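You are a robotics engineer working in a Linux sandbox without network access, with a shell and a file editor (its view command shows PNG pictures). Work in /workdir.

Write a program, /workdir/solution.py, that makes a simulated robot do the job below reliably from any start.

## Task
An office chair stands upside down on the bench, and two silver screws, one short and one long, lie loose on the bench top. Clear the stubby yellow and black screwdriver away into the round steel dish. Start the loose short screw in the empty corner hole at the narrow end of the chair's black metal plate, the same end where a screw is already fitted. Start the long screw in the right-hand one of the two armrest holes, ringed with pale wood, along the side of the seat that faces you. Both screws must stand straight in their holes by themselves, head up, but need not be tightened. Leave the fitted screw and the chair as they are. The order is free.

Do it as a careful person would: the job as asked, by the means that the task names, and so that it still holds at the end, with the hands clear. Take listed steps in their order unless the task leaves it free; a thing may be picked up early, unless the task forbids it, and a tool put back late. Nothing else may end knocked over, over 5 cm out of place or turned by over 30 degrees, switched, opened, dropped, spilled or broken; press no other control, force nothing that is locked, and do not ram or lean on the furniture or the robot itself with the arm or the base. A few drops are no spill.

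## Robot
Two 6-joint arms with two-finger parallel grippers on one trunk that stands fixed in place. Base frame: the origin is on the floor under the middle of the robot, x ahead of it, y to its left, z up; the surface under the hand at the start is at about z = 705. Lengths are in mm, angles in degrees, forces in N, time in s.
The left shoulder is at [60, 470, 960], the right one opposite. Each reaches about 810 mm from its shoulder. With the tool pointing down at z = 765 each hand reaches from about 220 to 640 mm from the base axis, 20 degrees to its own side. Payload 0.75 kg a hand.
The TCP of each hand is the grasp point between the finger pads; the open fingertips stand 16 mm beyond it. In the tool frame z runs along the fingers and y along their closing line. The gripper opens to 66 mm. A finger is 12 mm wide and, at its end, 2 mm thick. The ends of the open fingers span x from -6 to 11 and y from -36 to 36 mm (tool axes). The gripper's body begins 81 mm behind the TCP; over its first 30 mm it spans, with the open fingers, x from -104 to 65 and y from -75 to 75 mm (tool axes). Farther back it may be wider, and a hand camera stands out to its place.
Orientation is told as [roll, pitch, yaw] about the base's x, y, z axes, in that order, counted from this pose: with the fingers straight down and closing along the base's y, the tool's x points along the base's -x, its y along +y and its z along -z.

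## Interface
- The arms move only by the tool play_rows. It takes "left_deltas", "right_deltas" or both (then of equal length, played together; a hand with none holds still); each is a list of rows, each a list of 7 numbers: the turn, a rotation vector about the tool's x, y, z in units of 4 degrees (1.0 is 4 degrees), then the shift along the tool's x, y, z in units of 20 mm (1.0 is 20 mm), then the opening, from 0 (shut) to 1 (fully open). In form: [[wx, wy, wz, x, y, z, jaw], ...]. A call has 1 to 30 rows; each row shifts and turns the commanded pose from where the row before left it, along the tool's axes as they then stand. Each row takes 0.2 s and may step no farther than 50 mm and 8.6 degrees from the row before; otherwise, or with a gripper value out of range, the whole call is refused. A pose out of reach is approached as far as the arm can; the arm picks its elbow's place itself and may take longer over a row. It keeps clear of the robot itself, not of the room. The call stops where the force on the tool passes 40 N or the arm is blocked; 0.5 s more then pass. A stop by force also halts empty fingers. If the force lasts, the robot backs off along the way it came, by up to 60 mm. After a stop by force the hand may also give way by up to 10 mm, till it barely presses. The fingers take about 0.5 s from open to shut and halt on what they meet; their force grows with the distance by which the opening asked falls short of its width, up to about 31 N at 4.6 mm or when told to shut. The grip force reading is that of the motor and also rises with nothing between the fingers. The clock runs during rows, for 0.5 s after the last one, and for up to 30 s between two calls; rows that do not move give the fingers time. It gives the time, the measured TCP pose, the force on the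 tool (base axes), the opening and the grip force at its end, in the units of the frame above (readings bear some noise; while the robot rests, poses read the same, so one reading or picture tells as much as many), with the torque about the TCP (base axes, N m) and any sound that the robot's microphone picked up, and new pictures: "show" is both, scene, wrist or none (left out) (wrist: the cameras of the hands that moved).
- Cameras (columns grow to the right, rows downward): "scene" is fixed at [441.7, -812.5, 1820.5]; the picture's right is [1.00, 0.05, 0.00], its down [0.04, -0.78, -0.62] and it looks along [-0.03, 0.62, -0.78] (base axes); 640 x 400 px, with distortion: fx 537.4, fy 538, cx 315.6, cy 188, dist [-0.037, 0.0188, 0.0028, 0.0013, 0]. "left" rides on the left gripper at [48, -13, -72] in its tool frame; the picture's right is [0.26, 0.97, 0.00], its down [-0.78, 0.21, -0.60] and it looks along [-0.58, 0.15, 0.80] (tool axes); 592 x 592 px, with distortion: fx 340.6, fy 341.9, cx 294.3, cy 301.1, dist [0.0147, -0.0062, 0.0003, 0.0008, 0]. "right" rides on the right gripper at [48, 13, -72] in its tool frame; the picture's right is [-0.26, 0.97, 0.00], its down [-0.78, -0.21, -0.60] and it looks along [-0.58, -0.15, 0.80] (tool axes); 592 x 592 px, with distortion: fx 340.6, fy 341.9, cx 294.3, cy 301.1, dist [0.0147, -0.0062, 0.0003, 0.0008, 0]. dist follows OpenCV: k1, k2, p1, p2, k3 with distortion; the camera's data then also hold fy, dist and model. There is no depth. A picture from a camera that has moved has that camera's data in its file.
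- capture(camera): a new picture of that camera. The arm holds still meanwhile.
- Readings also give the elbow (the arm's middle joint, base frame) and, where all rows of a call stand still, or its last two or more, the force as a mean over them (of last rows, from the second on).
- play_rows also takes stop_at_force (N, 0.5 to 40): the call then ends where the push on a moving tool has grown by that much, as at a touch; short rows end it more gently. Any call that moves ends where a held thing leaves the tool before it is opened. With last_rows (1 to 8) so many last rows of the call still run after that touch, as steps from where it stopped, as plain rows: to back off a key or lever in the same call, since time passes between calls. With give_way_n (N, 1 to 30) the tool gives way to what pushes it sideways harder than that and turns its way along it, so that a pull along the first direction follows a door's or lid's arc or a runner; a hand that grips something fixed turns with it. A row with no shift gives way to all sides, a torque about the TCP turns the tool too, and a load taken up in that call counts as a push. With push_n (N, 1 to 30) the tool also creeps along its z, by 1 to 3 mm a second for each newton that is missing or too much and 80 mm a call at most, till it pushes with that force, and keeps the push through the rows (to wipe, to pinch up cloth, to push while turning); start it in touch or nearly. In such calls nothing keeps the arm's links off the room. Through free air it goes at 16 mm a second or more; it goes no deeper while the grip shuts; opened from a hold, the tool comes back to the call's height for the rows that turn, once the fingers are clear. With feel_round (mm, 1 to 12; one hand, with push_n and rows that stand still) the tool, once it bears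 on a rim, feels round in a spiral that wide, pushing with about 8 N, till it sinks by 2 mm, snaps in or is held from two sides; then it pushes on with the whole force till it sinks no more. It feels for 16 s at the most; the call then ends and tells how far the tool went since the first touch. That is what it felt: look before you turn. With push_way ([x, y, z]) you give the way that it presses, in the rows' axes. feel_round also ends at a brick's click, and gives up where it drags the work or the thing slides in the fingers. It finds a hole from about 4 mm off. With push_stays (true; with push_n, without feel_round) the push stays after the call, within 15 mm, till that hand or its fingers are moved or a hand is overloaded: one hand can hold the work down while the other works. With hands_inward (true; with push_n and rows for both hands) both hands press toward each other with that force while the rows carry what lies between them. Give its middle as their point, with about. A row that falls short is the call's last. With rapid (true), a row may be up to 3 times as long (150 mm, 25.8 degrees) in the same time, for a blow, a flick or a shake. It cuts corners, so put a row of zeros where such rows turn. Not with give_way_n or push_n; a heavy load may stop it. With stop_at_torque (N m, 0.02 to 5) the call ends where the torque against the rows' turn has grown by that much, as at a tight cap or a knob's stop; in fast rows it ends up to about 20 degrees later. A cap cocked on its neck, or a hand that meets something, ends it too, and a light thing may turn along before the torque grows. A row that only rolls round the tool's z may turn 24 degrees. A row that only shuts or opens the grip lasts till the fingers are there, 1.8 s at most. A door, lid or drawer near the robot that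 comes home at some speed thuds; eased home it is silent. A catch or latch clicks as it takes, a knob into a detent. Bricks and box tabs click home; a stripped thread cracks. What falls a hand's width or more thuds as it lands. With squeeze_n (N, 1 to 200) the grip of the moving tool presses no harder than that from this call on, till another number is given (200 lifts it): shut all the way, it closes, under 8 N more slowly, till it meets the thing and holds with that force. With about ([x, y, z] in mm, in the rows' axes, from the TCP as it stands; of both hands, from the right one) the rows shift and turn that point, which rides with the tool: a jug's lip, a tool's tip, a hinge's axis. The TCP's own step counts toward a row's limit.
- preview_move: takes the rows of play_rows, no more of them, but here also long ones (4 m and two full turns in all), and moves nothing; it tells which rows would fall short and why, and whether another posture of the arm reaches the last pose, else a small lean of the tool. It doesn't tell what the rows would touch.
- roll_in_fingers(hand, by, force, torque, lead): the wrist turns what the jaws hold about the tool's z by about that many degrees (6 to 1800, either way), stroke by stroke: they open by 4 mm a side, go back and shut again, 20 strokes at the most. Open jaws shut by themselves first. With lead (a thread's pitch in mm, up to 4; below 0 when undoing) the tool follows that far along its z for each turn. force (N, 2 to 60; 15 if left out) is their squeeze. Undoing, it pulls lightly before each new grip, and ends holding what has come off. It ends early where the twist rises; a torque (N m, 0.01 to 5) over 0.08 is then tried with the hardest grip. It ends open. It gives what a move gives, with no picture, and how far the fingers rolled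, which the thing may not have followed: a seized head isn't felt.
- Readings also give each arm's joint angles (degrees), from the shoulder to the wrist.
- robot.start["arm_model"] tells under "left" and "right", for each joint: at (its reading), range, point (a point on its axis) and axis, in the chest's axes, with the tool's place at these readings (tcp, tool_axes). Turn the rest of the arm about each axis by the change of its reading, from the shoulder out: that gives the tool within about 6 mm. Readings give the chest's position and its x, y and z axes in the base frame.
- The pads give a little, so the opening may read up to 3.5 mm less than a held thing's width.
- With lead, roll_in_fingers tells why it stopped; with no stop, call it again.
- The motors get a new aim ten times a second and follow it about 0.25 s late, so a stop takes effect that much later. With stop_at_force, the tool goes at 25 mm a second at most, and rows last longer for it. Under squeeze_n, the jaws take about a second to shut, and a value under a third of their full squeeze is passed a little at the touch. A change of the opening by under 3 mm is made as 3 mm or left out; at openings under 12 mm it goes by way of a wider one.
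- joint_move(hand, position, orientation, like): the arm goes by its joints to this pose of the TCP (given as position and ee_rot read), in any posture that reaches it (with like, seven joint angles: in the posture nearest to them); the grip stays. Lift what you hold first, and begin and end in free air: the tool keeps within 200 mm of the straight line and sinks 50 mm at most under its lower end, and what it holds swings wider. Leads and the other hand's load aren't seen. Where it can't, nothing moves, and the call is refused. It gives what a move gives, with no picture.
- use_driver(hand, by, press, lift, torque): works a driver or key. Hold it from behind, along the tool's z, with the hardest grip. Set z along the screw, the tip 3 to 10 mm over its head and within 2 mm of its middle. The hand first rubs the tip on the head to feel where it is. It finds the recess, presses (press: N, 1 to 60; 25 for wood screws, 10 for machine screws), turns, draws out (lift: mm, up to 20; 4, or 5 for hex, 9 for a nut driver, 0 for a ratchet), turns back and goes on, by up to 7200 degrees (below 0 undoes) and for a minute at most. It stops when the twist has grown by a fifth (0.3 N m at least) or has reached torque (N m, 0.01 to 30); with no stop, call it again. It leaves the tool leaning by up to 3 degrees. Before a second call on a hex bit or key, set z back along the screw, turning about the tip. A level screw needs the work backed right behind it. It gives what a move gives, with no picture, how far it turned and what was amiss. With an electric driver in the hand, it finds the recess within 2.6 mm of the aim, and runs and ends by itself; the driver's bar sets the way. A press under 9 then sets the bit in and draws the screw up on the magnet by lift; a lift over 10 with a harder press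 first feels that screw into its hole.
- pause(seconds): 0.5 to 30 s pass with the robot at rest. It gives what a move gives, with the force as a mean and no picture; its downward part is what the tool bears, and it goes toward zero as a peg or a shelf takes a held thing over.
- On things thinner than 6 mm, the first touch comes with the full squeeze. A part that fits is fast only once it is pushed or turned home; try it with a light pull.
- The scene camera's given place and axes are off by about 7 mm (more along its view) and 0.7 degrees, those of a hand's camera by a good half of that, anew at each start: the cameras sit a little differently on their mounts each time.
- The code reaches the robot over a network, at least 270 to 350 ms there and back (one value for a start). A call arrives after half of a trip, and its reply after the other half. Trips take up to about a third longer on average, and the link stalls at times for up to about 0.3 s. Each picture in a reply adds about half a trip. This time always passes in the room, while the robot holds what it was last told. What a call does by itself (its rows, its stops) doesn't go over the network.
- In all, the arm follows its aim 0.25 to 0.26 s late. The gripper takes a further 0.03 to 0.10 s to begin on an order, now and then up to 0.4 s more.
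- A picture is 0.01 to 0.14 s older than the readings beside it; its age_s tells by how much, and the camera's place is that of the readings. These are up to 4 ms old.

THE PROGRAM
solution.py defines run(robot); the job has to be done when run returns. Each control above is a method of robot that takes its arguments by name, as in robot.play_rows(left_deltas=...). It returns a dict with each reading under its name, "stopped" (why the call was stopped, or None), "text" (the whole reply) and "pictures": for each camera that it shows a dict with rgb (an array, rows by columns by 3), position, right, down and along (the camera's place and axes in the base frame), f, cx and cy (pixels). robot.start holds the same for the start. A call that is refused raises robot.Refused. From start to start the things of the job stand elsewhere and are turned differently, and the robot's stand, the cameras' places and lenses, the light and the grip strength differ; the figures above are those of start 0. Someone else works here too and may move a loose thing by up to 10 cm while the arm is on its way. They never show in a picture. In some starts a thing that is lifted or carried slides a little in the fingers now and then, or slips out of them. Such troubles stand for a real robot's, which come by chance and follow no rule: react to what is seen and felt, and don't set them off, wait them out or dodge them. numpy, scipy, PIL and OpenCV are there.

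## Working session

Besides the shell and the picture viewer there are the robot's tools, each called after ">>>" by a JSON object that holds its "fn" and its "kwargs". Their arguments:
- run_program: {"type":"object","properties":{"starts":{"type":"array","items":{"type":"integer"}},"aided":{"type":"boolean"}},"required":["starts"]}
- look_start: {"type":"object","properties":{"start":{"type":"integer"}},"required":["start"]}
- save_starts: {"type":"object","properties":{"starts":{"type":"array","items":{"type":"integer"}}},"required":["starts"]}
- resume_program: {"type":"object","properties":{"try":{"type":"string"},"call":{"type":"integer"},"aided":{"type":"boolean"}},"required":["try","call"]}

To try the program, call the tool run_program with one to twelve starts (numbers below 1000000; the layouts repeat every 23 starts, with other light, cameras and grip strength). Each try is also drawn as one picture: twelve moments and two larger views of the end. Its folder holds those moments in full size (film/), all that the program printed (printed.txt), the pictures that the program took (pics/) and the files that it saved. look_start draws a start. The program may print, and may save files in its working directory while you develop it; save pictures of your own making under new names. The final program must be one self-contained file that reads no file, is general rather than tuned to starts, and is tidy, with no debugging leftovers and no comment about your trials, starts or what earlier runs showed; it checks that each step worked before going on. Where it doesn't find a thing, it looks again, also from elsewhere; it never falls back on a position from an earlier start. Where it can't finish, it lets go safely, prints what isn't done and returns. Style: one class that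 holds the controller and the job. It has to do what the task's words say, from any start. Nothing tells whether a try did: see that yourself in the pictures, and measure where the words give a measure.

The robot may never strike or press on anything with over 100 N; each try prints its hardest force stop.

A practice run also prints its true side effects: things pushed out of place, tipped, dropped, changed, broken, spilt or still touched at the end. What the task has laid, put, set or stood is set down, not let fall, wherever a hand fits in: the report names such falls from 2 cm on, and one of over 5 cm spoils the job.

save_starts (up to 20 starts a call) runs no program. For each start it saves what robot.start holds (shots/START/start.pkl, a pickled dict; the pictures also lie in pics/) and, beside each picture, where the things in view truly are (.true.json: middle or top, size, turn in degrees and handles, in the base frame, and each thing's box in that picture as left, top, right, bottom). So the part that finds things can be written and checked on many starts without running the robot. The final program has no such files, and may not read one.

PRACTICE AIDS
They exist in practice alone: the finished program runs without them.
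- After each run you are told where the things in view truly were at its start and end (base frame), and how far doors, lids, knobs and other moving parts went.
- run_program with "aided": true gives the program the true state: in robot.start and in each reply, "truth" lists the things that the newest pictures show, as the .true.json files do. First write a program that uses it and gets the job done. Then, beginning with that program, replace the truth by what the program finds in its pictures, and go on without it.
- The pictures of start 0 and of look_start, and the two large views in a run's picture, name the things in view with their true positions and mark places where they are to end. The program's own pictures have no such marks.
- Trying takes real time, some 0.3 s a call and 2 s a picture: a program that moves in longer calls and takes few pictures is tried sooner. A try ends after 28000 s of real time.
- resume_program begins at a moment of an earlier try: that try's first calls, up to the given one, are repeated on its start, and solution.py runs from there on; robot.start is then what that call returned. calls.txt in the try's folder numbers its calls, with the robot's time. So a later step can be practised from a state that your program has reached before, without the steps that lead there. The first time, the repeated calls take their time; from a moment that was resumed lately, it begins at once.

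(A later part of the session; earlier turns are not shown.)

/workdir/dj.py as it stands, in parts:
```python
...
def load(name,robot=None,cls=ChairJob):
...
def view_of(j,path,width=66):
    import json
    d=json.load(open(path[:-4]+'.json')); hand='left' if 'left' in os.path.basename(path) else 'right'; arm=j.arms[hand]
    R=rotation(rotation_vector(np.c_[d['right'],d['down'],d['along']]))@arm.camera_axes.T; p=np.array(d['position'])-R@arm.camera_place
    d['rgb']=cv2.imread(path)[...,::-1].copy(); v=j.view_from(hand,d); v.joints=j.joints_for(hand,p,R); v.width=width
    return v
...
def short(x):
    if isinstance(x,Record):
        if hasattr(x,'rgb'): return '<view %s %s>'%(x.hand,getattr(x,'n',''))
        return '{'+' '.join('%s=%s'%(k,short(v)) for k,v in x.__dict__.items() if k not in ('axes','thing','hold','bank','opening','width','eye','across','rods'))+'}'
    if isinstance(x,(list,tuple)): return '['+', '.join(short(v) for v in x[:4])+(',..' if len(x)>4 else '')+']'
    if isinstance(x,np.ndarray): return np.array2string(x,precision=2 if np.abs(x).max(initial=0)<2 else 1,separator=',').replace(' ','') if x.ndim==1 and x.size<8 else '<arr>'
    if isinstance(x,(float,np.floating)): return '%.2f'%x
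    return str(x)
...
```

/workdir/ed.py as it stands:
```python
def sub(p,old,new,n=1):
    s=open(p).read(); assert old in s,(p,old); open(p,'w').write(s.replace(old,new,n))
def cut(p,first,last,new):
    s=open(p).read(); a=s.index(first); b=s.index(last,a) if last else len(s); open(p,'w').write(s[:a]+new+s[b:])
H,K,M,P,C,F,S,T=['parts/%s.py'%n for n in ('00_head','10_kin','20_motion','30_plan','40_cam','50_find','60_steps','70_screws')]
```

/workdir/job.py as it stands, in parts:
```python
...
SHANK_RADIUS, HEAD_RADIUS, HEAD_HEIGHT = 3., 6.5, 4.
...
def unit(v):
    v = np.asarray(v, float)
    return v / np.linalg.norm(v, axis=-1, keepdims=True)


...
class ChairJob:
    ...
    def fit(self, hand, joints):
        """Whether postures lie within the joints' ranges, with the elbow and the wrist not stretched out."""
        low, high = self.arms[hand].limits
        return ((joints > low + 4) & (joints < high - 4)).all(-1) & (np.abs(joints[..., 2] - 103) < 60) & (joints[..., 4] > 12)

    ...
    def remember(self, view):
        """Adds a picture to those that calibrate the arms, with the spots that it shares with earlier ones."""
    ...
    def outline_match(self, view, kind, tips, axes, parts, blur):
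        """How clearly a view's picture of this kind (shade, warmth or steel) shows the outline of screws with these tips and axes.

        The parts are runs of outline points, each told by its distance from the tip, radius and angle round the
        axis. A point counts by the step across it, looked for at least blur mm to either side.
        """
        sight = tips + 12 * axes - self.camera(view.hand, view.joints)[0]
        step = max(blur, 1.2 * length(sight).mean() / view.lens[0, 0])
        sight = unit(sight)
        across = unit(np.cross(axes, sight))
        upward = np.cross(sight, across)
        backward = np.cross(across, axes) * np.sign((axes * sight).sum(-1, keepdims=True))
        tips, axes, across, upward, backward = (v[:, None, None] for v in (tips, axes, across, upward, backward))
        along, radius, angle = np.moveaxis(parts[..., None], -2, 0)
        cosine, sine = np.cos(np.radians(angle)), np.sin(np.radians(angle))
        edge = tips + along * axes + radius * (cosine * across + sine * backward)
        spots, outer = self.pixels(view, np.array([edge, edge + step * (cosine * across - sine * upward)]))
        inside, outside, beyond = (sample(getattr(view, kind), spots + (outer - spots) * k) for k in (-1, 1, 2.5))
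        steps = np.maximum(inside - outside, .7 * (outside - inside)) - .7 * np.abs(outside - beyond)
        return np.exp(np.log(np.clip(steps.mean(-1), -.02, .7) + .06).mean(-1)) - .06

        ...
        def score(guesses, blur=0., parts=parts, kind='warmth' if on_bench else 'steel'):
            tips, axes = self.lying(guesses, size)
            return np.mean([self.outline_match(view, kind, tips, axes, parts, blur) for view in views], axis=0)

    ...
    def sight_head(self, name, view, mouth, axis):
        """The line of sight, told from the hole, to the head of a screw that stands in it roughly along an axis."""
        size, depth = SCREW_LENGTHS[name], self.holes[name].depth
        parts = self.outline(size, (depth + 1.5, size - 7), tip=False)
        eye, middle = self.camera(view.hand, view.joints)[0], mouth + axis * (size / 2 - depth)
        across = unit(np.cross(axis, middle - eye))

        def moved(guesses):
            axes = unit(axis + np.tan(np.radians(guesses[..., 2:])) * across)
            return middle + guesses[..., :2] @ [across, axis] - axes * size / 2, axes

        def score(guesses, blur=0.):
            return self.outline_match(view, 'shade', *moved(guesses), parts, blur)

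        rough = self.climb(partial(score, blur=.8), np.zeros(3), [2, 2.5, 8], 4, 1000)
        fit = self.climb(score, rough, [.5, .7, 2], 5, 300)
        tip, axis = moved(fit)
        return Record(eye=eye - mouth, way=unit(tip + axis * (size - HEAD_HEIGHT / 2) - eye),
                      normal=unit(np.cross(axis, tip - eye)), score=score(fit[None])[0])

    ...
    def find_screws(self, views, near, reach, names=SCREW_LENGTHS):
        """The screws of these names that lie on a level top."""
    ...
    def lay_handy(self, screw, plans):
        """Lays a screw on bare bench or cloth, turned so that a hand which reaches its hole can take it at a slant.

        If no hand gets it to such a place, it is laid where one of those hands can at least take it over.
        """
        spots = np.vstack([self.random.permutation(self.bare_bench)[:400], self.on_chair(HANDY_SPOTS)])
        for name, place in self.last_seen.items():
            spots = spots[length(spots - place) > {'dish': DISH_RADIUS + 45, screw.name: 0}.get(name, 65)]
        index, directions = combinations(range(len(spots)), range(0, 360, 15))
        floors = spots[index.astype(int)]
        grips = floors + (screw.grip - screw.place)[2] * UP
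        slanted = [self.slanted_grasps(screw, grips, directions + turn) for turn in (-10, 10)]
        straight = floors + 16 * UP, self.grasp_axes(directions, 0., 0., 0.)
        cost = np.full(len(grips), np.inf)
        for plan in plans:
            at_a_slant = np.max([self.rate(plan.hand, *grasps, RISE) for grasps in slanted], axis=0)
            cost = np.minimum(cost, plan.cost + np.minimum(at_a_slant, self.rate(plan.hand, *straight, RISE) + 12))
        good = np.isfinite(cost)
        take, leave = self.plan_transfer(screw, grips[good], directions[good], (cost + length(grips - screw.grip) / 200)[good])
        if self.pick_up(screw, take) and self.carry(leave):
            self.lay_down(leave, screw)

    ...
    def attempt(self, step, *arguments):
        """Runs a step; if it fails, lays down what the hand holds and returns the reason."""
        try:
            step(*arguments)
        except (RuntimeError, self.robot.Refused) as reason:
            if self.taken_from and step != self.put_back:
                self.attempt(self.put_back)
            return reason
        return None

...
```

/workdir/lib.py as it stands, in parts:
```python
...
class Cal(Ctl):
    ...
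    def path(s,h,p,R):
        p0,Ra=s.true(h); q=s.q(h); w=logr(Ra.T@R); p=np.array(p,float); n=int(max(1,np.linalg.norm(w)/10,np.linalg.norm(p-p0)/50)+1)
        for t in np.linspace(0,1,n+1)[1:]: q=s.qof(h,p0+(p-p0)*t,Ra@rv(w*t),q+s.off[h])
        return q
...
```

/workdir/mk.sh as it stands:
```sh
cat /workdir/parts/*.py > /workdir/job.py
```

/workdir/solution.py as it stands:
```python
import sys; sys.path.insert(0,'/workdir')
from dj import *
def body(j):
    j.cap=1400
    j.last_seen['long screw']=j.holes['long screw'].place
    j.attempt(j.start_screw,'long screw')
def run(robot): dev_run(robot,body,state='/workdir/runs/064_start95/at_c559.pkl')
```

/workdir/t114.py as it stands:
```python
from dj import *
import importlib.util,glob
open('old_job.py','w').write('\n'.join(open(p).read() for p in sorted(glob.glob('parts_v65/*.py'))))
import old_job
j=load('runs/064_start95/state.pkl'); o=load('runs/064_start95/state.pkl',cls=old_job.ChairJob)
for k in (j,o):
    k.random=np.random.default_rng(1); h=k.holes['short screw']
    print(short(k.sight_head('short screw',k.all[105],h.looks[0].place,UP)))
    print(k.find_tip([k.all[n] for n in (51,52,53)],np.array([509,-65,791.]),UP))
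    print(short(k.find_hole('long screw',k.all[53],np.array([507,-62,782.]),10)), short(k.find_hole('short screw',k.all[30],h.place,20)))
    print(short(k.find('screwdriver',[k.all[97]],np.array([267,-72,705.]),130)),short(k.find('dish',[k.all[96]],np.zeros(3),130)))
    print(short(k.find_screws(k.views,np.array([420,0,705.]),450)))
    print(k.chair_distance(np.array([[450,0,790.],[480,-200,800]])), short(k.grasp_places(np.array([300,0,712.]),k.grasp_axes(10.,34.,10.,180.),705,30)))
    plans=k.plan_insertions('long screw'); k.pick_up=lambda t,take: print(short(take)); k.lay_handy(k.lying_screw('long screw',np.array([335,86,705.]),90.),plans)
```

```bash
cd /workdir; cat > e7.py <<'E'
from ed import *
sub(F,"""        tip, axis = moved(fit)
        return Record(eye=eye - mouth, way=unit(tip + axis * (size - HEAD_HEIGHT / 2) - eye),
                      normal=unit(np.cross(axis, tip - eye)), score=score(fit[None])[0])""","""        tip, shank = moved(fit)
        return Record(eye=eye - mouth, way=unit(tip + shank * (size - HEAD_HEIGHT / 2) - eye),
                      normal=unit(np.cross(shank, tip - eye)), score=score(fit[None])[0])""")
sub(F,"How clearly a view's picture of this kind (shade, warmth or steel) shows the outline of screws with these tips and axes.","How clearly a view's shade, warmth or steel, as the kind says, shows screws with these tips and axes.")
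E
python3 e7.py; sh mk.sh; python3 t114.py | grep normal; cat > t115.py <<'E'
from dj import *
import glob
for r in sorted(glob.glob('runs/064_start*')):
    f=min(glob.glob(r+'/at_c*.pkl'),key=lambda p:int(p.split('at_c')[1][:-4])); j=load(f)
    print(r[9:],{k[0:5]:short(v) for k,v in j.last_seen.items() if 'screw' in k and k!='screwdriver'},[(s.name[0],short(s.place),'%.2f'%s.score) for s in j.find_screws(j.views,np.array([420,0,705.]),450)],flush=True)
E
python3 t115.py
```

```text
{way=[0.57,0.65,-0.5] normal=[-0.77,0.64,-0.05] score=0.19}
{way=[0.57,0.65,-0.5] normal=[-0.77,0.64,-0.05] score=0.19}
start101 {'short': '[313.9,67.2,702.3]', 'long ': '[283.9,-14.5,704.8]'} [('s', '[313.7,67.4,702.8]', '0.22'), ('l', '[283.9,-14.5,704.8]', '0.36')]
start103 {'short': '[319.4,116.6,702.6]', 'long ': '[289.9,34.8,702.5]'} [('l', '[290.,34.8,702.5]', '0.29'), ('s', '[319.5,116.6,702.5]', '0.22')]
start105 {'short': '[317.1,71.,704.3]', 'long ': '[288.1,-10.8,702.6]'} [('s', '[317.,71.,704.3]', '0.24'), ('l', '[288.1,-10.8,702.6]', '0.34')]
start106 {'short': '[453.2,69.4,711.7]', 'long ': '[374.3,33.3,710.9]'} [('l', '[377.9,39.8,705.9]', '0.15'), ('s', '[455.4,68.4,709.8]', '0.21')]
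start92 {'short': '[368.2,166.5,706.9]', 'long ': '[337.5,85.9,708.7]'} [('s', '[368.3,166.5,706.7]', '0.23'), ('l', '[337.6,85.9,708.7]', '0.23')]
start93 {'short': '[312.5,170.,704.6]', 'long ': '[282.9,89.,704.6]'} [('s', '[312.6,169.9,704.4]', '0.31'), ('l', '[282.9,89.,704.6]', '0.31')]
start94 {'short': '[315.9,120.7,706.6]', 'long ': '[286.4,39.2,705.6]'} [('l', '[286.4,39.1,705.6]', '0.29'), ('s', '[315.9,120.7,706.7]', '0.25')]
start95 {'short': '[359.5,170.7,702.7]', 'long ': '[332.,87.,701.9]'} [('s', '[359.4,170.7,702.7]', '0.23'), ('l', '[332.,87.,701.9]', '0.23')]
start96 {'short': '[359.4,271.6,698.5]', 'long ': '[332.4,188.1,697.5]'} [('l', '[332.1,188.3,698.1]', '0.30'), ('s', '[359.3,271.6,698.6]', '0.35')]
start97 {'short': '[450.1,68.5,709.7]', 'long ': '[371.6,32.7,709.2]'} [('l', '[371.6,32.7,709.2]', '0.27'), ('s', '[450.2,68.6,709.7]', '0.28')]
```

```bash
cd /workdir; cat > t116.py <<'E'
from dj import *
for f in 'at_c35','state':
    j=load('runs/064_start95/%s.pkl'%f); print(f,len(j.views),j.bench,j.chair.berth,{k:(short(v[0]),v[1]) for k,v in j.obstacles.items()})
    o=j.fit_lying_screw
    def g(*a):
        r=o(*a); print('  ',a[0],len(a[1]),short(a[2]),'%.2f'%r.score); return r
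    j.fit_lying_screw=g; print(len(j.find_screws(j.views,np.array([420,0,705.]),450)))
E
python3 t116.py
```

```text
at_c35 16 705.0 18.0 {'dish': ('[270.,-58.,741.]', 69.0)}
   short screw 4 [357.,169.5,705.] 0.23
   long screw 4 [357.,169.5,705.] 0.14
   short screw 4 [330.,88.5,705.] 0.12
   long screw 4 [330.,88.5,705.] 0.23
   short screw 2 [210.,-484.5,705.] 0.07
   long screw 2 [210.,-484.5,705.] 0.09
   short screw 2 [213.,-418.5,705.] 0.12
   long screw 2 [213.,-418.5,705.] 0.11
   short screw 4 [204.,225.,705.] 0.17
   long screw 4 [204.,225.,705.] 0.14
   short screw 4 [859.5,232.5,705.] 0.01
   long screw 4 [859.5,232.5,705.] 0.01
   short screw 4 [205.5,31.5,705.] 0.18
   long screw 4 [205.5,31.5,705.] 0.14
2
state 76 705.0 18.0 {'short screw': ('[638.1,82.9,801.6]', 13.0), 'dish': ('[266.,-56.,741.]', 69.0)}
   short screw 4 [210.,-484.5,705.] 0.13
   long screw 4 [210.,-484.5,705.] -0.02
   short screw 4 [619.5,-484.5,705.] 0.02
   long screw 4 [619.5,-484.5,705.] 0.03
   short screw 4 [211.5,-414.,705.] 0.22
   long screw 4 [211.5,-414.,705.] 0.21
   short screw 4 [208.5,361.5,705.] 0.08
   long screw 4 [208.5,361.5,705.] 0.05
   short screw 4 [205.5,219.,705.] 0.17
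   long screw 4 [205.5,219.,705.] 0.17
   short screw 4 [208.5,279.,705.] 0.20
   long screw 4 [208.5,279.,705.] 0.03
   short screw 4 [210.,-285.,705.] 0.24
   long screw 4 [210.,-285.,705.] 0.13
0
```

```bash
cd /workdir; python3 - <<'E'
from ed import *
sub(T,"except (RuntimeError, self.robot.Refused) as reason:","except (RuntimeError, ValueError, IndexError, cv2.error, self.robot.Refused) as reason:")
sub(T,"        good = np.isfinite(cost)\n","        good = np.isfinite(cost)\n        if not good.any():\n            raise RuntimeError('there is no place to lay it handier')\n")
E
sh mk.sh; cp -r parts parts_v66; cp job.py solution.py; python3 -c "import solution"; grep -n -i "start [0-9]\|trial\|debug\|print(" solution.py
```

```text
1486:            print(f'Nothing is done: {failure}.')
1497:        print('\n'.join(f'{undone}: {failure}.' for undone, failure in failures.items() if failure) or 'The job is done.')
```

>>> {"fn": "run_program", "kwargs": {"starts": [200,201,202,203,204,205,206,207,208,209]}}

```text
start 200: the program ran to its end; ended at 1367 s after 824 calls; force stops 0; side effects: none; picture: runs/066_start200/film.png
truly, at the start (base frame, mm): stubby screwdriver middle [465.0, -106.0, 801.0], turned -17.0 degrees; screw dish middle [259.0, -158.0, 718.0], turned 148.0 degrees; short screw middle [314.0, 119.0, 710.0], turned 0.0 degrees; near left plate hole top [591.0, 30.0, 780.0], turned -102.0 degrees; long screw middle [285.0, 36.0, 710.0], turned -90.0 degrees; near right armrest hole top [460.0, -115.0, 780.0], turned -102.0 degrees; castor middle [349.0, -52.0, 1167.0], turned -102.0 degrees; castor socket middle [517.0, -346.0, 1135.0], turned to 0.0 degrees (shut 0.0, open 360.0); gas lift middle [650.0,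 -77.0, 1061.0], slid to -0.0 (shut -100.0, open 0.0); five-star base middle [650.0, -77.0, 1120.0], turned to -0.0 degrees (shut 0.0, open 360.0); tension knob middle [650.0, -151.0, 852.0], turned to 360.0 degrees (shut 0.0, open 1440.0); tilt housing middle [650.0, -84.0, 840.0], turned to -0.0 degrees (shut 0.0, open 12.0); red screwdriver middle [644.0, 93.0, 800.0], turned 174.0 degrees; tilt mechanism middle [650.0, -71.0, 803.0], turned -90.0 degrees
truly, at the end (base frame, mm): stubby screwdriver middle [255.0, -168.0, 726.0], turned -47.0 degrees; screw dish middle [259.0, -158.0, 718.0], turned 148.0 degrees; short screw middle [591.0, 31.0, 793.0], turned 146.0 degrees; near left plate hole top [591.0, 30.0, 780.0], turned -102.0 degrees; long screw middle [459.0, -117.0, 797.0], turned 173.0 degrees; near right armrest hole top [460.0, -115.0, 780.0], turned -102.0 degrees; castor middle [349.0, -52.0, 1167.0], turned -102.0 degrees; castor socket middle [518.0, -346.0, 1135.0], turned to 0.0 degrees (shut 0.0, open 360.0)
truly, parts that move: castor socket turns from 0 (shut) to 360 (open) degrees: 0 at the start, 0 to 0 on the way, 0 at the end; gas lift slides from -100 (shut) to 0 (open) mm: -0 at the start, -0.2 to -0 on the way, -0.2 at the end; five-star base turns from 0 (shut) to 360 (open) degrees: -0 at the start, -0 to -0 on the way, -0 at the end; tension knob turns from 0 (shut) to 1440 (open) degrees: 360 at the start, 360 to 360 on the way, 360 at the end; tilt housing turns from 0 (shut) to 12 (open) degrees: -0 at the start, -0 to -0 on the way, -0 at the end; height lever turns from 0 (shut) to 12 (open) degrees: -0 at the start, -0 to -0 on the way, -0 at the end
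The job is done.

start 201: the program ran to its end; ended at 1791 s after 1145 calls; force stops 0; side effects: none; picture: runs/066_start201/film.png
truly, at the start (base frame, mm): stubby screwdriver middle [515.0, 44.0, 801.0], turned -17.0 degrees; screw dish middle [291.0, 39.0, 718.0], turned -114.0 degrees; short screw middle [364.0, 269.0, 710.0], turned 0.0 degrees; near left plate hole top [641.0, 180.0, 780.0], turned -102.0 degrees; long screw middle [335.0, 186.0, 710.0], turned -90.0 degrees; near right armrest hole top [510.0, 35.0, 780.0], turned -102.0 degrees; castor middle [399.0, 98.0, 1167.0], turned -102.0 degrees; castor socket middle [567.0, -196.0, 1135.0], turned to 0.0 degrees (shut 0.0, open 360.0); gas lift middle [700.0, 73.0, 1061.0], slid to -0.0 (shut -100.0, open 0.0); red screwdriver middle [694.0, 243.0, 800.0], turned 174.0 degrees; five-star base middle [700.0, 73.0, 1120.0], turned to -0.0 degrees (shut 0.0, open 360.0)
truly, at the end (base frame, mm): stubby screwdriver middle [286.0, 35.0, 722.0], turned -52.0 degrees; screw dish middle [291.0, 39.0, 718.0], turned -114.0 degrees; short screw middle [640.0, 181.0, 793.0], turned 166.0 degrees; near left plate hole top [641.0, 180.0, 780.0], turned -102.0 degrees; long screw middle [510.0, 37.0, 797.0], turned 91.0 degrees; near right armrest hole top [510.0, 35.0, 780.0], turned -102.0 degrees; castor middle [399.0, 98.0, 1167.0], turned -102.0 degrees
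truly, parts that move: castor socket turns from 0 (shut) to 360 (open) degrees: 0 at the start, 0 to 0 on the way, 0 at the end; gas lift slides from -100 (shut) to 0 (open) mm: -0 at the start, -0.4 to -0 on the way, -0.4 at the end; five-star base turns from 0 (shut) to 360 (open) degrees: -0 at the start, -0 to -0 on the way, -0 at the end; tilt housing turns from 0 (shut) to 12 (open) degrees: -0 at the start, -0 to -0 on the way, -0 at the end; tension knob turns from 0 (shut) to 1440 (open) degrees: 360 at the start, 360 to 360 on the way, 360 at the end; height lever turns from 0 (shut) to 12 (open) degrees: -0 at the start, -0 to -0 on the way, -0 at the end
The job is done.

start 202: the program ran to its end; ended at 1596 s after 955 calls; force stops 1, the hardest at 40 N; side effects: none; picture: runs/066_start202/film.png
truly, at the start (base frame, mm): stubby screwdriver middle [465.0, -106.0, 801.0], turned -17.0 degrees; screw dish middle [256.0, -136.0, 718.0], turned -42.0 degrees; short screw middle [314.0, 119.0, 710.0], turned 0.0 degrees; near left plate hole top [591.0, 30.0, 780.0], turned -102.0 degrees; long screw middle [285.0, 36.0, 710.0], turned -90.0 degrees; near right armrest hole top [460.0, -115.0, 780.0], turned -102.0 degrees; castor middle [349.0, -52.0, 1167.0], turned -102.0 degrees; castor socket middle [518.0, -346.0, 1135.0], turned to 0.0 degrees (shut 0.0, open 360.0); gas lift middle [650.0, -77.0, 1061.0], slid to -0.0 (shut -100.0, open 0.0); five-star base middle [650.0, -77.0, 1120.0], turned to -0.0 degrees (shut 0.0, open 360.0); tension knob middle [650.0, -151.0, 852.0], turned to 360.0 degrees (shut 0.0, open 1440.0); tilt housing middle [650.0, -84.0, 840.0], turned to -0.0 degrees (shut 0.0, open 12.0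); tilt mechanism middle [650.0, -71.0, 803.0], turned -90.0 degrees; chair seat middle [668.0, -63.0, 745.0], turned -102.0 degrees; red screwdriver middle [644.0, 93.0, 800.0], turned 174.0 degrees
truly, at the end (base frame, mm): stubby screwdriver middle [254.0, -128.0, 726.0], turned -174.0 degrees; screw dish middle [256.0, -134.0, 718.0], turned -42.0 degrees; short screw middle [591.0, 31.0, 793.0], turned 100.0 degrees; near left plate hole top [591.0, 30.0, 780.0], turned -102.0 degrees; long screw middle [461.0, -116.0, 797.0], turned 179.0 degrees; near right armrest hole top [460.0, -115.0, 780.0], turned -102.0 degrees; castor middle [349.0, -52.0, 1167.0], turned -102.0 degrees; castor socket middle [518.0, -346.0, 1135.0], turned to 0.0 degrees (shut 0.0, open 360.0)
truly, parts that move: castor socket turns from 0 (shut) to 360 (open) degrees: 0 at the start, 0 to 0 on the way, 0 at the end; gas lift slides from -100 (shut) to 0 (open) mm: -0 at the start, -0.2 to -0 on the way, -0.2 at the end; five-star base turns from 0 (shut) to 360 (open) degrees: -0 at the start, -0 to -0 on the way, -0 at the end; tension knob turns from 0 (shut) to 1440 (open) degrees: 360 at the start, 360 to 360 on the way, 360 at the end; tilt housing turns from 0 (shut) to 12 (open) degrees: -0 at the start, -0 to -0 on the way, -0 at the end; height lever turns from 0 (shut) to 12 (open) degrees: -0 at the start, -0 to -0 on the way, -0 at the end
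The job is done.

start 203: the program ran to its end; ended at 2812 s after 1741 calls; force stops 0; side effects: none; picture: runs/066_start203/film.png
truly, at the start (base frame, mm): stubby screwdriver middle [465.0, -106.0, 801.0], turned -17.0 degrees; screw dish middle [245.0, -172.0, 718.0], turned -58.0 degrees; short screw middle [314.0, 119.0, 710.0], turned 0.0 degrees; near left plate hole top [591.0, 30.0, 780.0], turned -102.0 degrees; long screw middle [285.0, 36.0, 710.0], turned -90.0 degrees; near right armrest hole top [460.0, -115.0, 780.0], turned -102.0 degrees; castor socket middle [517.0, -346.0, 1135.0], turned to 0.0 degrees (shut 0.0, open 360.0); gas lift middle [650.0, -77.0, 1061.0], slid to -0.0 (shut -100.0, open 0.0); tension knob middle [650.0, -151.0, 852.0], turned to 360.0 degrees (shut 0.0, open 1440.0); five-star base middle [650.0, -77.0, 1120.0], turned to -0.0 degrees (shut 0.0, open 360.0); tilt housing middle [650.0, -84.0, 840.0], turned to -0.0 degrees (shut 0.0, open 12.0); tilt mechanism middle [650.0, -71.0, 803.0], turned -90.0 degrees; chair seat middle [668.0, -63.0, 745.0], turned -102.0 degrees; red screwdriver middle [644.0, 93.0, 800.0], turned 174.0 degrees; short screw middle [709.0, 30.0, 779.0], turned -82.0 degrees; height lever middle [747.0, -52.0, 845.0], turned to -0.0 degrees (shut 0.0, open 12.0)
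truly, at the end (base frame, mm): stubby screwdriver middle [237.0, -170.0, 726.0], turned -120.0 degrees; screw dish middle [244.0, -173.0, 718.0], turned -58.0 degrees; short screw middle [590.0, 31.0, 793.0], turned 157.0 degrees; near left plate hole top [591.0, 30.0, 780.0], turned -102.0 degrees; long screw middle [460.0, -114.0, 797.0], turned -138.0 degrees; near right armrest hole top [460.0, -115.0, 780.0], turned -102.0 degrees; castor middle [349.0, -52.0, 1166.0], turned -102.0 degrees; castor socket middle [517.0, -346.0, 1135.0], turned to 0.0 degrees (shut 0.0, open 360.0)
truly, parts that move: castor socket turns from 0 (shut) to 360 (open) degrees: 0 at the start, 0 to 0 on the way, 0 at the end; gas lift slides from -100 (shut) to 0 (open) mm: -0 at the start, -0.5 to -0 on the way, -0.5 at the end; tension knob turns from 0 (shut) to 1440 (open) degrees: 360 at the start, 360 to 360 on the way, 360 at the end; five-star base turns from 0 (shut) to 360 (open) degrees: -0 at the start, -0 to -0 on the way, -0 at the end; tilt housing turns from 0 (shut) to 12 (open) degrees: -0 at the start, -0 to -0 on the way, -0 at the end; height lever turns from 0 (shut) to 12 (open) degrees: -0 at the start, -0 to -0 on the way, -0 at the end
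The job is done.

start 204: the program ran to its end; ended at 2878 s after 1813 calls; force stops 0; side effects: none; picture: runs/066_start204/film.png
truly, at the start (base frame, mm): stubby screwdriver middle [396.0, -191.0, 801.0], turned -62.0 degrees; screw dish middle [234.0, -73.0, 718.0], turned 148.0 degrees; short screw middle [447.0, 74.0, 710.0], turned -45.0 degrees; near left plate hole top [581.0, -184.0, 780.0], turned -147.0 degrees; long screw middle [368.0, 37.0, 710.0], turned -135.0 degrees; near right armrest hole top [385.0, -194.0, 780.0], turned -147.0 degrees; castor middle [352.0, -71.0, 1167.0], turned -147.0 degrees; castor socket middle [263.0, -399.0, 1135.0], turned to 0.0 degrees (shut 0.0, open 360.0); gas lift middle [547.0, -302.0, 1061.0], slid to -0.0 (shut -100.0, open 0.0); five-star base middle [547.0, -302.0, 1120.0], turned to -0.0 degrees (shut 0.0, open 360.0); tension knob middle [494.0, -354.0, 852.0], turned to 360.0 degrees (shut 0.0, open 1440.0); tilt housing middle [542.0, -307.0, 840.0], turned to -0.0 degrees (shut 0.0, open 12.0); tilt mechanism middle [551.0, -297.0, 803.0], turned -135.0 degrees; chair seat middle [569.0, -305.0, 745.0], turned -147.0 degrees; height lever middle [633.0, -353.0, 845.0], turned to -0.0 degrees (shut 0.0, open 12.0); castor middle [704.0, -66.0, 1167.0], turned -147.0 degrees
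truly, at the end (base frame, mm): stubby screwdriver middle [232.0, -73.0, 725.0], turned -169.0 degrees; screw dish middle [234.0, -73.0, 718.0], turned 148.0 degrees; short screw middle [580.0, -184.0, 793.0], turned 118.0 degrees; near left plate hole top [581.0, -185.0, 780.0], turned -147.0 degrees; long screw middle [385.0, -194.0, 797.0], turned 158.0 degrees; near right armrest hole top [385.0, -194.0, 780.0], turned -147.0 degrees; castor socket middle [263.0, -399.0, 1135.0], turned to 0.0 degrees (shut 0.0, open 360.0); castor middle [352.0, -71.0, 1166.0], turned -147.0 degrees; tension knob middle [494.0, -354.0, 852.0], turned to 360.0 degrees (shut 0.0, open 1440.0); lint roller middle [116.0, -641.0, 731.0], turned -131.0 degrees; gas lift middle [547.0, -302.0, 1060.0], slid to -0.5 (shut -100.0, open 0.0); five-star base middle [547.0, -302.0, 1120.0], turned to -0.0 degrees (shut 0.0, open 360.0)
truly, parts that move: castor socket turns from 0 (shut) to 360 (open) degrees: 0 at the start, 0 to 0 on the way, 0 at the end; gas lift slides from -100 (shut) to 0 (open) mm: -0 at the start, -0.5 to -0 on the way, -0.5 at the end; five-star base turns from 0 (shut) to 360 (open) degrees: -0 at the start, -0 to -0 on the way, -0 at the end; tension knob turns from 0 (shut) to 1440 (open) degrees: 360 at the start, 360 to 360 on the way, 360 at the end; tilt housing turns from 0 (shut) to 12 (open) degrees: -0 at the start, -0 to -0 on the way, -0 at the end; height lever turns from 0 (shut) to 12 (open) degrees: -0 at the start, -0 to -0 on the way, -0 at the end
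The job is done.

start 205: the program did not end by itself; ended at 110 s after 26 calls; force stops 0; side effects: none; picture: runs/066_start205/film.png
truly, at the start (base frame, mm): stubby screwdriver middle [465.0, -156.0, 801.0], turned -17.0 degrees; screw dish middle [253.0, -228.0, 718.0], turned -160.0 degrees; short screw middle [314.0, 69.0, 710.0], turned 0.0 degrees; near left plate hole top [591.0, -20.0, 780.0], turned -102.0 degrees; long screw middle [285.0, -14.0, 710.0], turned -90.0 degrees; near right armrest hole top [460.0, -165.0, 780.0], turned -102.0 degrees; castor middle [349.0, -92.0, 1167.0], turned -108.0 degrees; castor middle [604.0, 153.0, 1167.0], turned -105.0 degrees; spray bottle trigger middle [604.0, -856.0, 930.0], turned to -0.0 degrees (shut 0.0, open 20.0); gas lift middle [650.0, -127.0, 1061.0], slid to -0.0 (shut -100.0, open 0.0); five-star base middle [650.0, -127.0, 1120.0], turned to -1.8 degrees (shut 0.0, open 360.0); rubber mallet middle [485.0, -720.0, 734.0], turned -88.0 degrees; red screwdriver middle [644.0, 43.0, 800.0], turned 174.0 degrees; tilt housing middle [650.0, -134.0, 840.0], turned to -0.0 degrees (shut 0.0, open 12.0)
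truly, at the end (base frame, mm): stubby screwdriver middle [465.0, -156.0, 801.0], turned -17.0 degrees; screw dish middle [253.0, -228.0, 718.0], turned -160.0 degrees; short screw middle [314.0, 69.0, 710.0], turned 0.0 degrees; near left plate hole top [591.0, -20.0, 780.0], turned -102.0 degrees; near right armrest hole top [460.0, -165.0, 780.0], turned -102.0 degrees; castor socket middle [509.0, -392.0, 1135.0], turned to -0.0 degrees (shut 0.0, open 360.0); tension knob middle [650.0, -201.0, 852.0], turned to 360.0 degrees (shut 0.0, open 1440.0); castor middle [349.0, -92.0, 1167.0], turned -108.0 degrees; tilt housing middle [650.0, -134.0, 840.0], turned to -0.0 degrees (shut 0.0, open 12.0); tilt mechanism middle [650.0, -121.0, 803.0], turned -90.0 degrees; chair seat middle [668.0, -113.0, 745.0], turned -102.0 degrees; gas lift middle [650.0, -127.0, 1061.0], slid to -0.0 (shut -100.0, open 0.0); five-star base middle [650.0, -127.0, 1120.0], turned to -1.8 degrees (shut 0.0, open 360.0)
truly, parts that move: spray bottle trigger turns from 0 (shut) to 20 (open) degrees: -0 at the start, -0 to -0 on the way, -0 at the end; gas lift slides from -100 (shut) to 0 (open) mm: -0 at the start, -0 to -0 on the way, -0 at the end; five-star base turns from 0 (shut) to 360 (open) degrees: -1.8 at the start, -1.8 to -1.8 on the way, -1.8 at the end; tilt housing turns from 0 (shut) to 12 (open) degrees: -0 at the start, -0 to -0 on the way, -0 at the end; castor socket turns from 0 (shut) to 360 (open) degrees: -0 at the start, -0 to -0 on the way, -0 at the end; tension knob turns from 0 (shut) to 1440 (open) degrees: 360 at the start, 360 to 360 on the way, 360 at the end; height lever turns from 0 (shut) to 12 (open) degrees: -0 at the start, -0 to -0 on the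 way, -0 at the end

start 206: the program ran to its end; ended at 1877 s after 1110 calls; force stops 0; side effects: none; picture: runs/066_start206/film.png
truly, at the start (base frame, mm): stubby screwdriver middle [465.0, -106.0, 801.0], turned -17.0 degrees; screw dish middle [254.0, -266.0, 718.0], turned -69.0 degrees; short screw middle [314.0, 119.0, 710.0], turned 0.0 degrees; near left plate hole top [591.0, 30.0, 780.0], turned -102.0 degrees; long screw middle [285.0, 36.0, 710.0], turned -90.0 degrees; near right armrest hole top [460.0, -115.0, 780.0], turned -102.0 degrees; castor middle [349.0, -52.0, 1167.0], turned -102.0 degrees; castor socket middle [517.0, -346.0, 1135.0], turned to 0.0 degrees (shut 0.0, open 360.0); gas lift middle [650.0, -77.0, 1061.0], slid to -0.0 (shut -100.0, open 0.0); five-star base middle [650.0, -77.0, 1120.0], turned to -0.0 degrees (shut 0.0, open 360.0); castor middle [595.0, 201.0, 1167.0], turned -102.0 degrees; tension knob middle [650.0, -151.0, 852.0], turned to 360.0 degrees (shut 0.0, open 1440.0); tilt housing middle [650.0, -84.0, 840.0], turned to -0.0 degrees (shut 0.0, open 12.0); tilt mechanism middle [650.0, -71.0, 803.0], turned -90.0 degrees
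truly, at the end (base frame, mm): stubby screwdriver middle [253.0, -266.0, 726.0], turned 134.0 degrees; screw dish middle [254.0, -266.0, 718.0], turned -69.0 degrees; short screw middle [590.0, 31.0, 793.0], turned 148.0 degrees; near left plate hole top [591.0, 30.0, 780.0], turned -102.0 degrees; long screw middle [459.0, -116.0, 797.0], turned -93.0 degrees; near right armrest hole top [460.0, -115.0, 780.0], turned -102.0 degrees; castor middle [349.0, -52.0, 1167.0], turned -102.0 degrees; castor socket middle [517.0, -346.0, 1135.0], turned to 0.0 degrees (shut 0.0, open 360.0)
truly, parts that move: castor socket turns from 0 (shut) to 360 (open) degrees: 0 at the start, 0 to 0 on the way, 0 at the end; gas lift slides from -100 (shut) to 0 (open) mm: -0 at the start, -0.3 to -0 on the way, -0.3 at the end; five-star base turns from 0 (shut) to 360 (open) degrees: -0 at the start, -0 to -0 on the way, -0 at the end; tension knob turns from 0 (shut) to 1440 (open) degrees: 360 at the start, 360 to 360 on the way, 360 at the end; tilt housing turns from 0 (shut) to 12 (open) degrees: -0 at the start, -0 to -0 on the way, -0 at the end; height lever turns from 0 (shut) to 12 (open) degrees: -0 at the start, -0 to -0 on the way, -0 at the end
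The job is done.

start 207: the program ran to its end; ended at 1201 s after 668 calls; force stops 0; side effects: none; picture: runs/066_start207/film.png
truly, at the start (base frame, mm): stubby screwdriver middle [515.0, -56.0, 801.0], turned -17.0 degrees; screw dish middle [298.0, -227.0, 718.0], turned 56.0 degrees; short screw middle [364.0, 169.0, 710.0], turned 0.0 degrees; near left plate hole top [641.0, 80.0, 780.0], turned -102.0 degrees; long screw middle [335.0, 86.0, 710.0], turned -90.0 degrees; near right armrest hole top [510.0, -65.0, 780.0], turned -102.0 degrees; castor middle [399.0, -48.0, 1167.0], turned -94.0 degrees; castor middle [605.0, 239.0, 1167.0], turned -89.0 degrees; spray bottle trigger middle [654.0, -756.0, 930.0], turned to -0.0 degrees (shut 0.0, open 20.0); rubber mallet middle [535.0, -620.0, 734.0], turned -88.0 degrees; gas lift middle [700.0, -27.0, 1061.0], slid to -0.0 (shut -100.0, open 0.0); five-star base middle [700.0, -27.0, 1120.0], turned to 8.7 degrees (shut 0.0, open 360.0); spray bottle middle [690.0, -750.0, 840.0], turned 10.0 degrees; tilt housing middle [700.0, -34.0, 840.0], turned to -0.0 degrees (shut 0.0, open 12.0); red screwdriver middle [694.0, 143.0, 800.0], turned 174.0 degrees
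truly, at the end (base frame, mm): stubby screwdriver middle [302.0, -229.0, 726.0], turned -10.0 degrees; screw dish middle [298.0, -227.0, 718.0], turned 56.0 degrees; short screw middle [640.0, 81.0, 793.0], turned 150.0 degrees; near left plate hole top [641.0, 80.0, 780.0], turned -102.0 degrees; long screw middle [508.0, -66.0, 797.0], turned -125.0 degrees; near right armrest hole top [510.0, -65.0, 780.0], turned -102.0 degrees; castor middle [399.0, -48.0, 1167.0], turned -94.0 degrees
truly, parts that move: spray bottle trigger turns from 0 (shut) to 20 (open) degrees: -0 at the start, -0 to -0 on the way, -0 at the end; gas lift slides from -100 (shut) to 0 (open) mm: -0 at the start, -0.1 to -0 on the way, -0.1 at the end; five-star base turns from 0 (shut) to 360 (open) degrees: 8.7 at the start, 8.7 to 8.7 on the way, 8.7 at the end; tilt housing turns from 0 (shut) to 12 (open) degrees: -0 at the start, -0 to -0 on the way, -0 at the end; castor socket turns from 0 (shut) to 360 (open) degrees: 0 at the start, 0 to 0 on the way, 0 at the end; tension knob turns from 0 (shut) to 1440 (open) degrees: 360 at the start, 360 to 360 on the way, 360 at the end; height lever turns from 0 (shut) to 12 (open) degrees: -0 at the start, -0 to -0 on the way, -0 at the end
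The job is done.

start 208: the program ran to its end; ended at 2958 s after 1878 calls; force stops 0; side effects: none; picture: runs/066_start208/film.png
truly, at the start (base frame, mm): stubby screwdriver middle [465.0, -56.0, 801.0], turned -17.0 degrees; screw dish middle [264.0, -156.0, 718.0], turned -110.0 degrees; short screw middle [314.0, 169.0, 710.0], turned 0.0 degrees; near left plate hole top [591.0, 80.0, 780.0], turned -102.0 degrees; long screw middle [285.0, 86.0, 710.0], turned -90.0 degrees; near right armrest hole top [460.0, -65.0, 780.0], turned -102.0 degrees; castor middle [349.0, -2.0, 1167.0], turned -102.0 degrees; castor middle [595.0, 251.0, 1167.0], turned -102.0 degrees; gas lift middle [650.0, -27.0, 1061.0], slid to -0.0 (shut -100.0, open 0.0); tension knob middle [650.0, -101.0, 852.0], turned to 360.0 degrees (shut 0.0, open 1440.0); five-star base middle [650.0, -27.0, 1120.0], turned to -0.0 degrees (shut 0.0, open 360.0); tilt housing middle [650.0, -34.0, 840.0], turned to -0.0 degrees (shut 0.0, open 12.0); tilt mechanism middle [650.0, -21.0, 803.0], turned -90.0 degrees; chair seat middle [668.0, -13.0, 745.0], turned -102.0 degrees; red screwdriver middle [644.0, 143.0, 800.0], turned 174.0 degrees
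truly, at the end (base frame, mm): stubby screwdriver middle [262.0, -165.0, 726.0], turned -44.0 degrees; screw dish middle [264.0, -156.0, 718.0], turned -110.0 degrees; short screw middle [590.0, 81.0, 793.0], turned 98.0 degrees; near left plate hole top [591.0, 80.0, 780.0], turned -102.0 degrees; castor middle [350.0, -2.0, 1166.0], turned -102.0 degrees
truly, parts that move: gas lift slides from -100 (shut) to 0 (open) mm: -0 at the start, -0.4 to -0 on the way, -0.4 at the end; tension knob turns from 0 (shut) to 1440 (open) degrees: 360 at the start, 360 to 360 on the way, 360 at the end; five-star base turns from 0 (shut) to 360 (open) degrees: -0 at the start, -0 to -0 on the way, -0 at the end; tilt housing turns from 0 (shut) to 12 (open) degrees: -0 at the start, -0 to -0 on the way, -0 at the end; height lever turns from 0 (shut) to 12 (open) degrees: -0 at the start, -0 to -0 on the way, -0 at the end; sticky roll turns from 0 (shut) to 360 (open) degrees: 0 at the start, 0 to 0 on the way, 0 at the end
The job is done.

start 209: the program ran to its end; ended at 1755 s after 1031 calls; force stops 0; side effects: none; picture: runs/066_start209/film.png
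truly, at the start (base frame, mm): stubby screwdriver middle [465.0, -106.0, 801.0], turned -17.0 degrees; screw dish middle [247.0, -211.0, 718.0], turned 26.0 degrees; short screw middle [314.0, 119.0, 710.0], turned 0.0 degrees; near left plate hole top [591.0, 30.0, 780.0], turned -102.0 degrees; long screw middle [285.0, 36.0, 710.0], turned -90.0 degrees; near right armrest hole top [460.0, -115.0, 780.0], turned -102.0 degrees; castor middle [349.0, -52.0, 1167.0], turned -102.0 degrees; gas lift middle [650.0, -77.0, 1061.0], slid to -0.0 (shut -100.0, open 0.0); five-star base middle [650.0, -77.0, 1120.0], turned to -0.0 degrees (shut 0.0, open 360.0); castor socket middle [599.0, 218.0, 1135.0], turned to -0.0 degrees (shut 0.0, open 360.0); castor middle [595.0, 201.0, 1167.0], turned -102.0 degrees; tension knob middle [650.0, -151.0, 852.0], turned to 360.0 degrees (shut 0.0, open 1440.0); tilt housing middle [650.0, -84.0, 840.0], turned to -0.0 degrees (shut 0.0, open 12.0); tilt mechanism middle [650.0, -71.0, 803.0], turned -90.0 degrees; chair seat middle [668.0, -63.0, 745.0], turned -102.0 degrees
truly, at the end (base frame, mm): stubby screwdriver middle [245.0, -221.0, 726.0], turned -45.0 degrees; screw dish middle [247.0, -211.0, 718.0], turned 26.0 degrees; short screw middle [591.0, 31.0, 793.0], turned 147.0 degrees; near left plate hole top [591.0, 30.0, 780.0], turned -102.0 degrees; long screw middle [458.0, -116.0, 797.0], turned 171.0 degrees; near right armrest hole top [460.0, -115.0, 780.0], turned -102.0 degrees; castor middle [349.0, -52.0, 1167.0], turned -102.0 degrees
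truly, parts that move: gas lift slides from -100 (shut) to 0 (open) mm: -0 at the start, -0.2 to -0 on the way, -0.2 at the end; five-star base turns from 0 (shut) to 360 (open) degrees: -0 at the start, -0 to -0 on the way, -0 at the end; castor socket turns from 0 (shut) to 360 (open) degrees: -0 at the start, -0 to -0 on the way, 0 at the end; tension knob turns from 0 (shut) to 1440 (open) degrees: 360 at the start, 360 to 360 on the way, 360 at the end; tilt housing turns from 0 (shut) to 12 (open) degrees: -0 at the start, -0 to -0 on the way, -0 at the end; height lever turns from 0 (shut) to 12 (open) degrees: -0 at the start, -0 to -0 on the way, -0 at the end
The job is done.
```

```bash
cd /workdir; ls runs/066_start205 runs/066_start205/pics; cat runs/066_start205/printed.txt; cat runs/066_start205/calls.txt | tail -8; free -m; dmesg 2>/dev/null | tail -5; ls runs/066_start208/pics | tail -8; ls runs/066_start208/film
```

```text
runs/066_start205:
calls.txt
film
film.png
pics
printed.txt
solution.py

runs/066_start205/pics:
000_left.json
000_left.png
000_right.json
000_right.png
000_scene.json
000_scene.png
010_right.json
010_right.png
015_left.json
015_left.png
018_left.json
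018_left.png
020_left.json
020_left.png
023_left.json
023_left.png
025_left.json
025_left.png
028_left.json
028_left.png
032_left.json
032_left.png
038_right.json
038_right.png
19 87.5 s play_rows
20 88.5 s play_rows
21 94.2 s play_rows
22 95.2 s play_rows
23 102.4 s play_rows
24 103.4 s play_rows
25 109.0 s play_rows
26 110.0 s play_rows
               total        used        free      shared  buff/cache   available
Mem:            3984         365        3603          13         255        3619
Swap:              0           0           0
953_right.json
953_right.png
981_right.json
981_right.png
983_right.json
983_right.png
985_right.json
985_right.png
00_0s.png
01_76s.png
02_149s.png
03_289s.png
04_554s.png
05_759s.png
06_1043s.png
07_1286s.png
08_1753s.png
09_2391s.png
10_2651s.png
11_2958s.png
```

View /workdir/runs/066_start208/film.png

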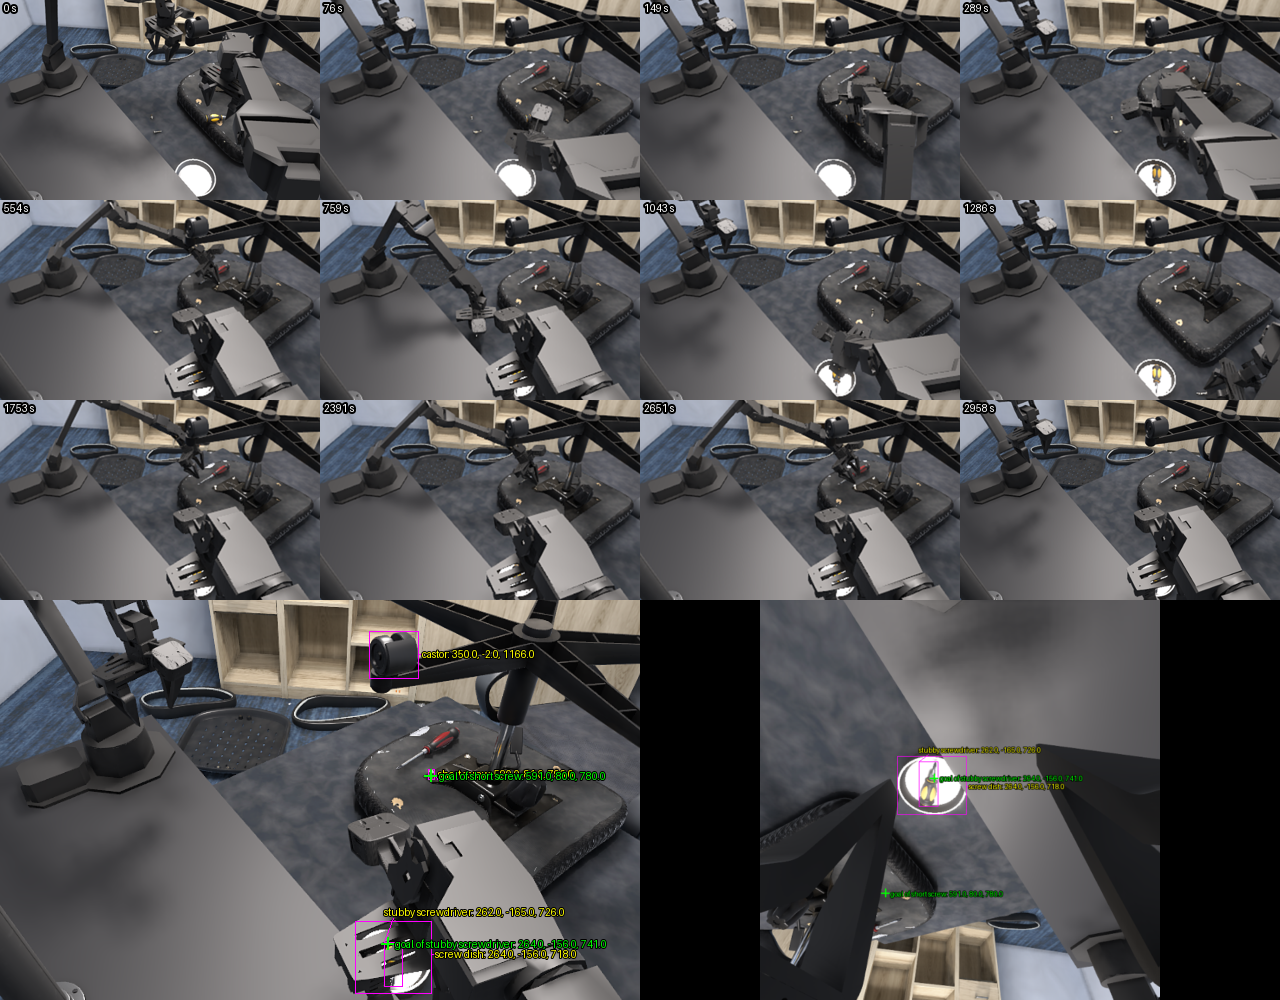

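```bash
cd /workdir; ls runs/066_start208/pics | grep png | sort -n | tail -8 | tr '\n' ' '; cat > t117.py <<'E'
import sys,glob,json,cv2,numpy as np,os
# crops of the last pictures round a point
def crop(p,P,half=45,z=3):
    d=json.load(open(p[:-4]+'.json')); q=np.array(P)-d['position']; x,y,w=q@d['right'],q@d['down'],q@d['along']
    u,v=d['f']*x/w+d['cx'],d['f']*y/w+d['cy']; im=cv2.imread(p)
    if w<0 or w>300 or not(0<u<592 and 0<v<592): return None
    o=cv2.warpAffine(im,np.array([[z,0,-(u-half)*z],[0,z,-(v-half)*z]]),(2*half*z,2*half*z),flags=cv2.INTER_CUBIC); cv2.putText(o,os.path.basename(p),(3,14),0,.5,(0,255,0)); return o
ps=sorted(glob.glob('runs/%s/pics/*t.png'%sys.argv[1]),key=lambda p:int(os.path.basename(p).split('_')[0]))
ims=[c for c in (crop(p,eval(sys.argv[2]),70,2) for p in ps[-8:]) if c is not None][-4:]
cv2.imwrite('m.png',np.hstack(ims))
E
python3 t117.py 066_start208 "[460,-65,797]"; cat > t118.py <<'E'
from dj import *
import glob,resource
j=load('runs/064_start101/at_c35.pkl'); j.views=[]; j.matches=[]
for a in j.arms.values(): a.errors=np.zeros(12)
for p in sorted(glob.glob('runs/066_start205/pics/*t.png')):
    t=time.time(); j.reply['left_width']=j.reply['right_width']=66; v=view_of(j,p); j.remember(v); print(p[-13:],len(j.views),len(j.matches),'%.1fs'%(time.time()-t),resource.getrusage(0).ru_maxrss//1024,flush=True)
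E
python3 t118.py; for r in runs/066*; do echo $r $(stat -c '%y' $r/solution.py | cut -c12-19) $(stat -c '%y' $r/calls.txt | cut -c12-19); done
```

```text
1932_right.png 1935_right.png 1938_right.png 1942_left.png 1944_left.png 1949_right.png 1951_right.png 1953_right.png /000_left.png 1 0 0.1s 194
000_right.png 2 0 0.1s 194
010_right.png 3 0 0.4s 200
/015_left.png 4 20 0.2s 206
/018_left.png 5 131 0.2s 212
/020_left.png 6 301 0.1s 218
/023_left.png 7 463 0.2s 223
/025_left.png 8 591 0.4s 229
/028_left.png 9 715 0.3s 235
/032_left.png 10 889 0.3s 241
038_right.png 11 912 0.2s 247
runs/066_start200 13:29:08 00:00:00
runs/066_start201 13:28:35 00:00:00
runs/066_start202 13:28:35 00:00:00
runs/066_start203 13:28:35 00:00:00
runs/066_start204 13:28:53 00:00:00
runs/066_start205 13:28:53 00:00:00
runs/066_start206 13:28:35 00:00:00
runs/066_start207 13:28:52 00:00:00
runs/066_start208 13:29:08 00:00:00
runs/066_start209 13:28:51 00:00:00
```

View /workdir/m.png

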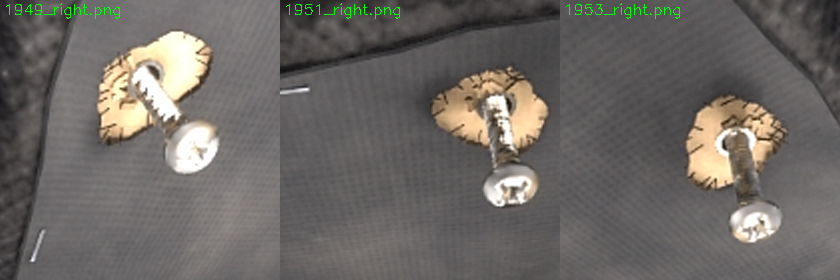

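```bash
cd /workdir; python3 - <<'E'
import cv2,numpy as np,glob
ims=[]
for f in ('01_76s','06_1043s','07_1286s','08_1753s','09_2391s','11_2958s'):
    im=cv2.imread('runs/066_start208/film/%s.png'%f); o=cv2.resize(im[100:220,370:510],None,fx=3,fy=3,interpolation=cv2.INTER_CUBIC); cv2.putText(o,f,(3,14),0,.5,(0,255,0)); ims.append(o)
cv2.imwrite('m.png',np.vstack([np.hstack(ims[:3]),np.hstack(ims[3:])]))
E
ls runs/066_start208/pics | grep -c png; ls runs/066_start208/pics | grep true | head -3
```

```text
212
```

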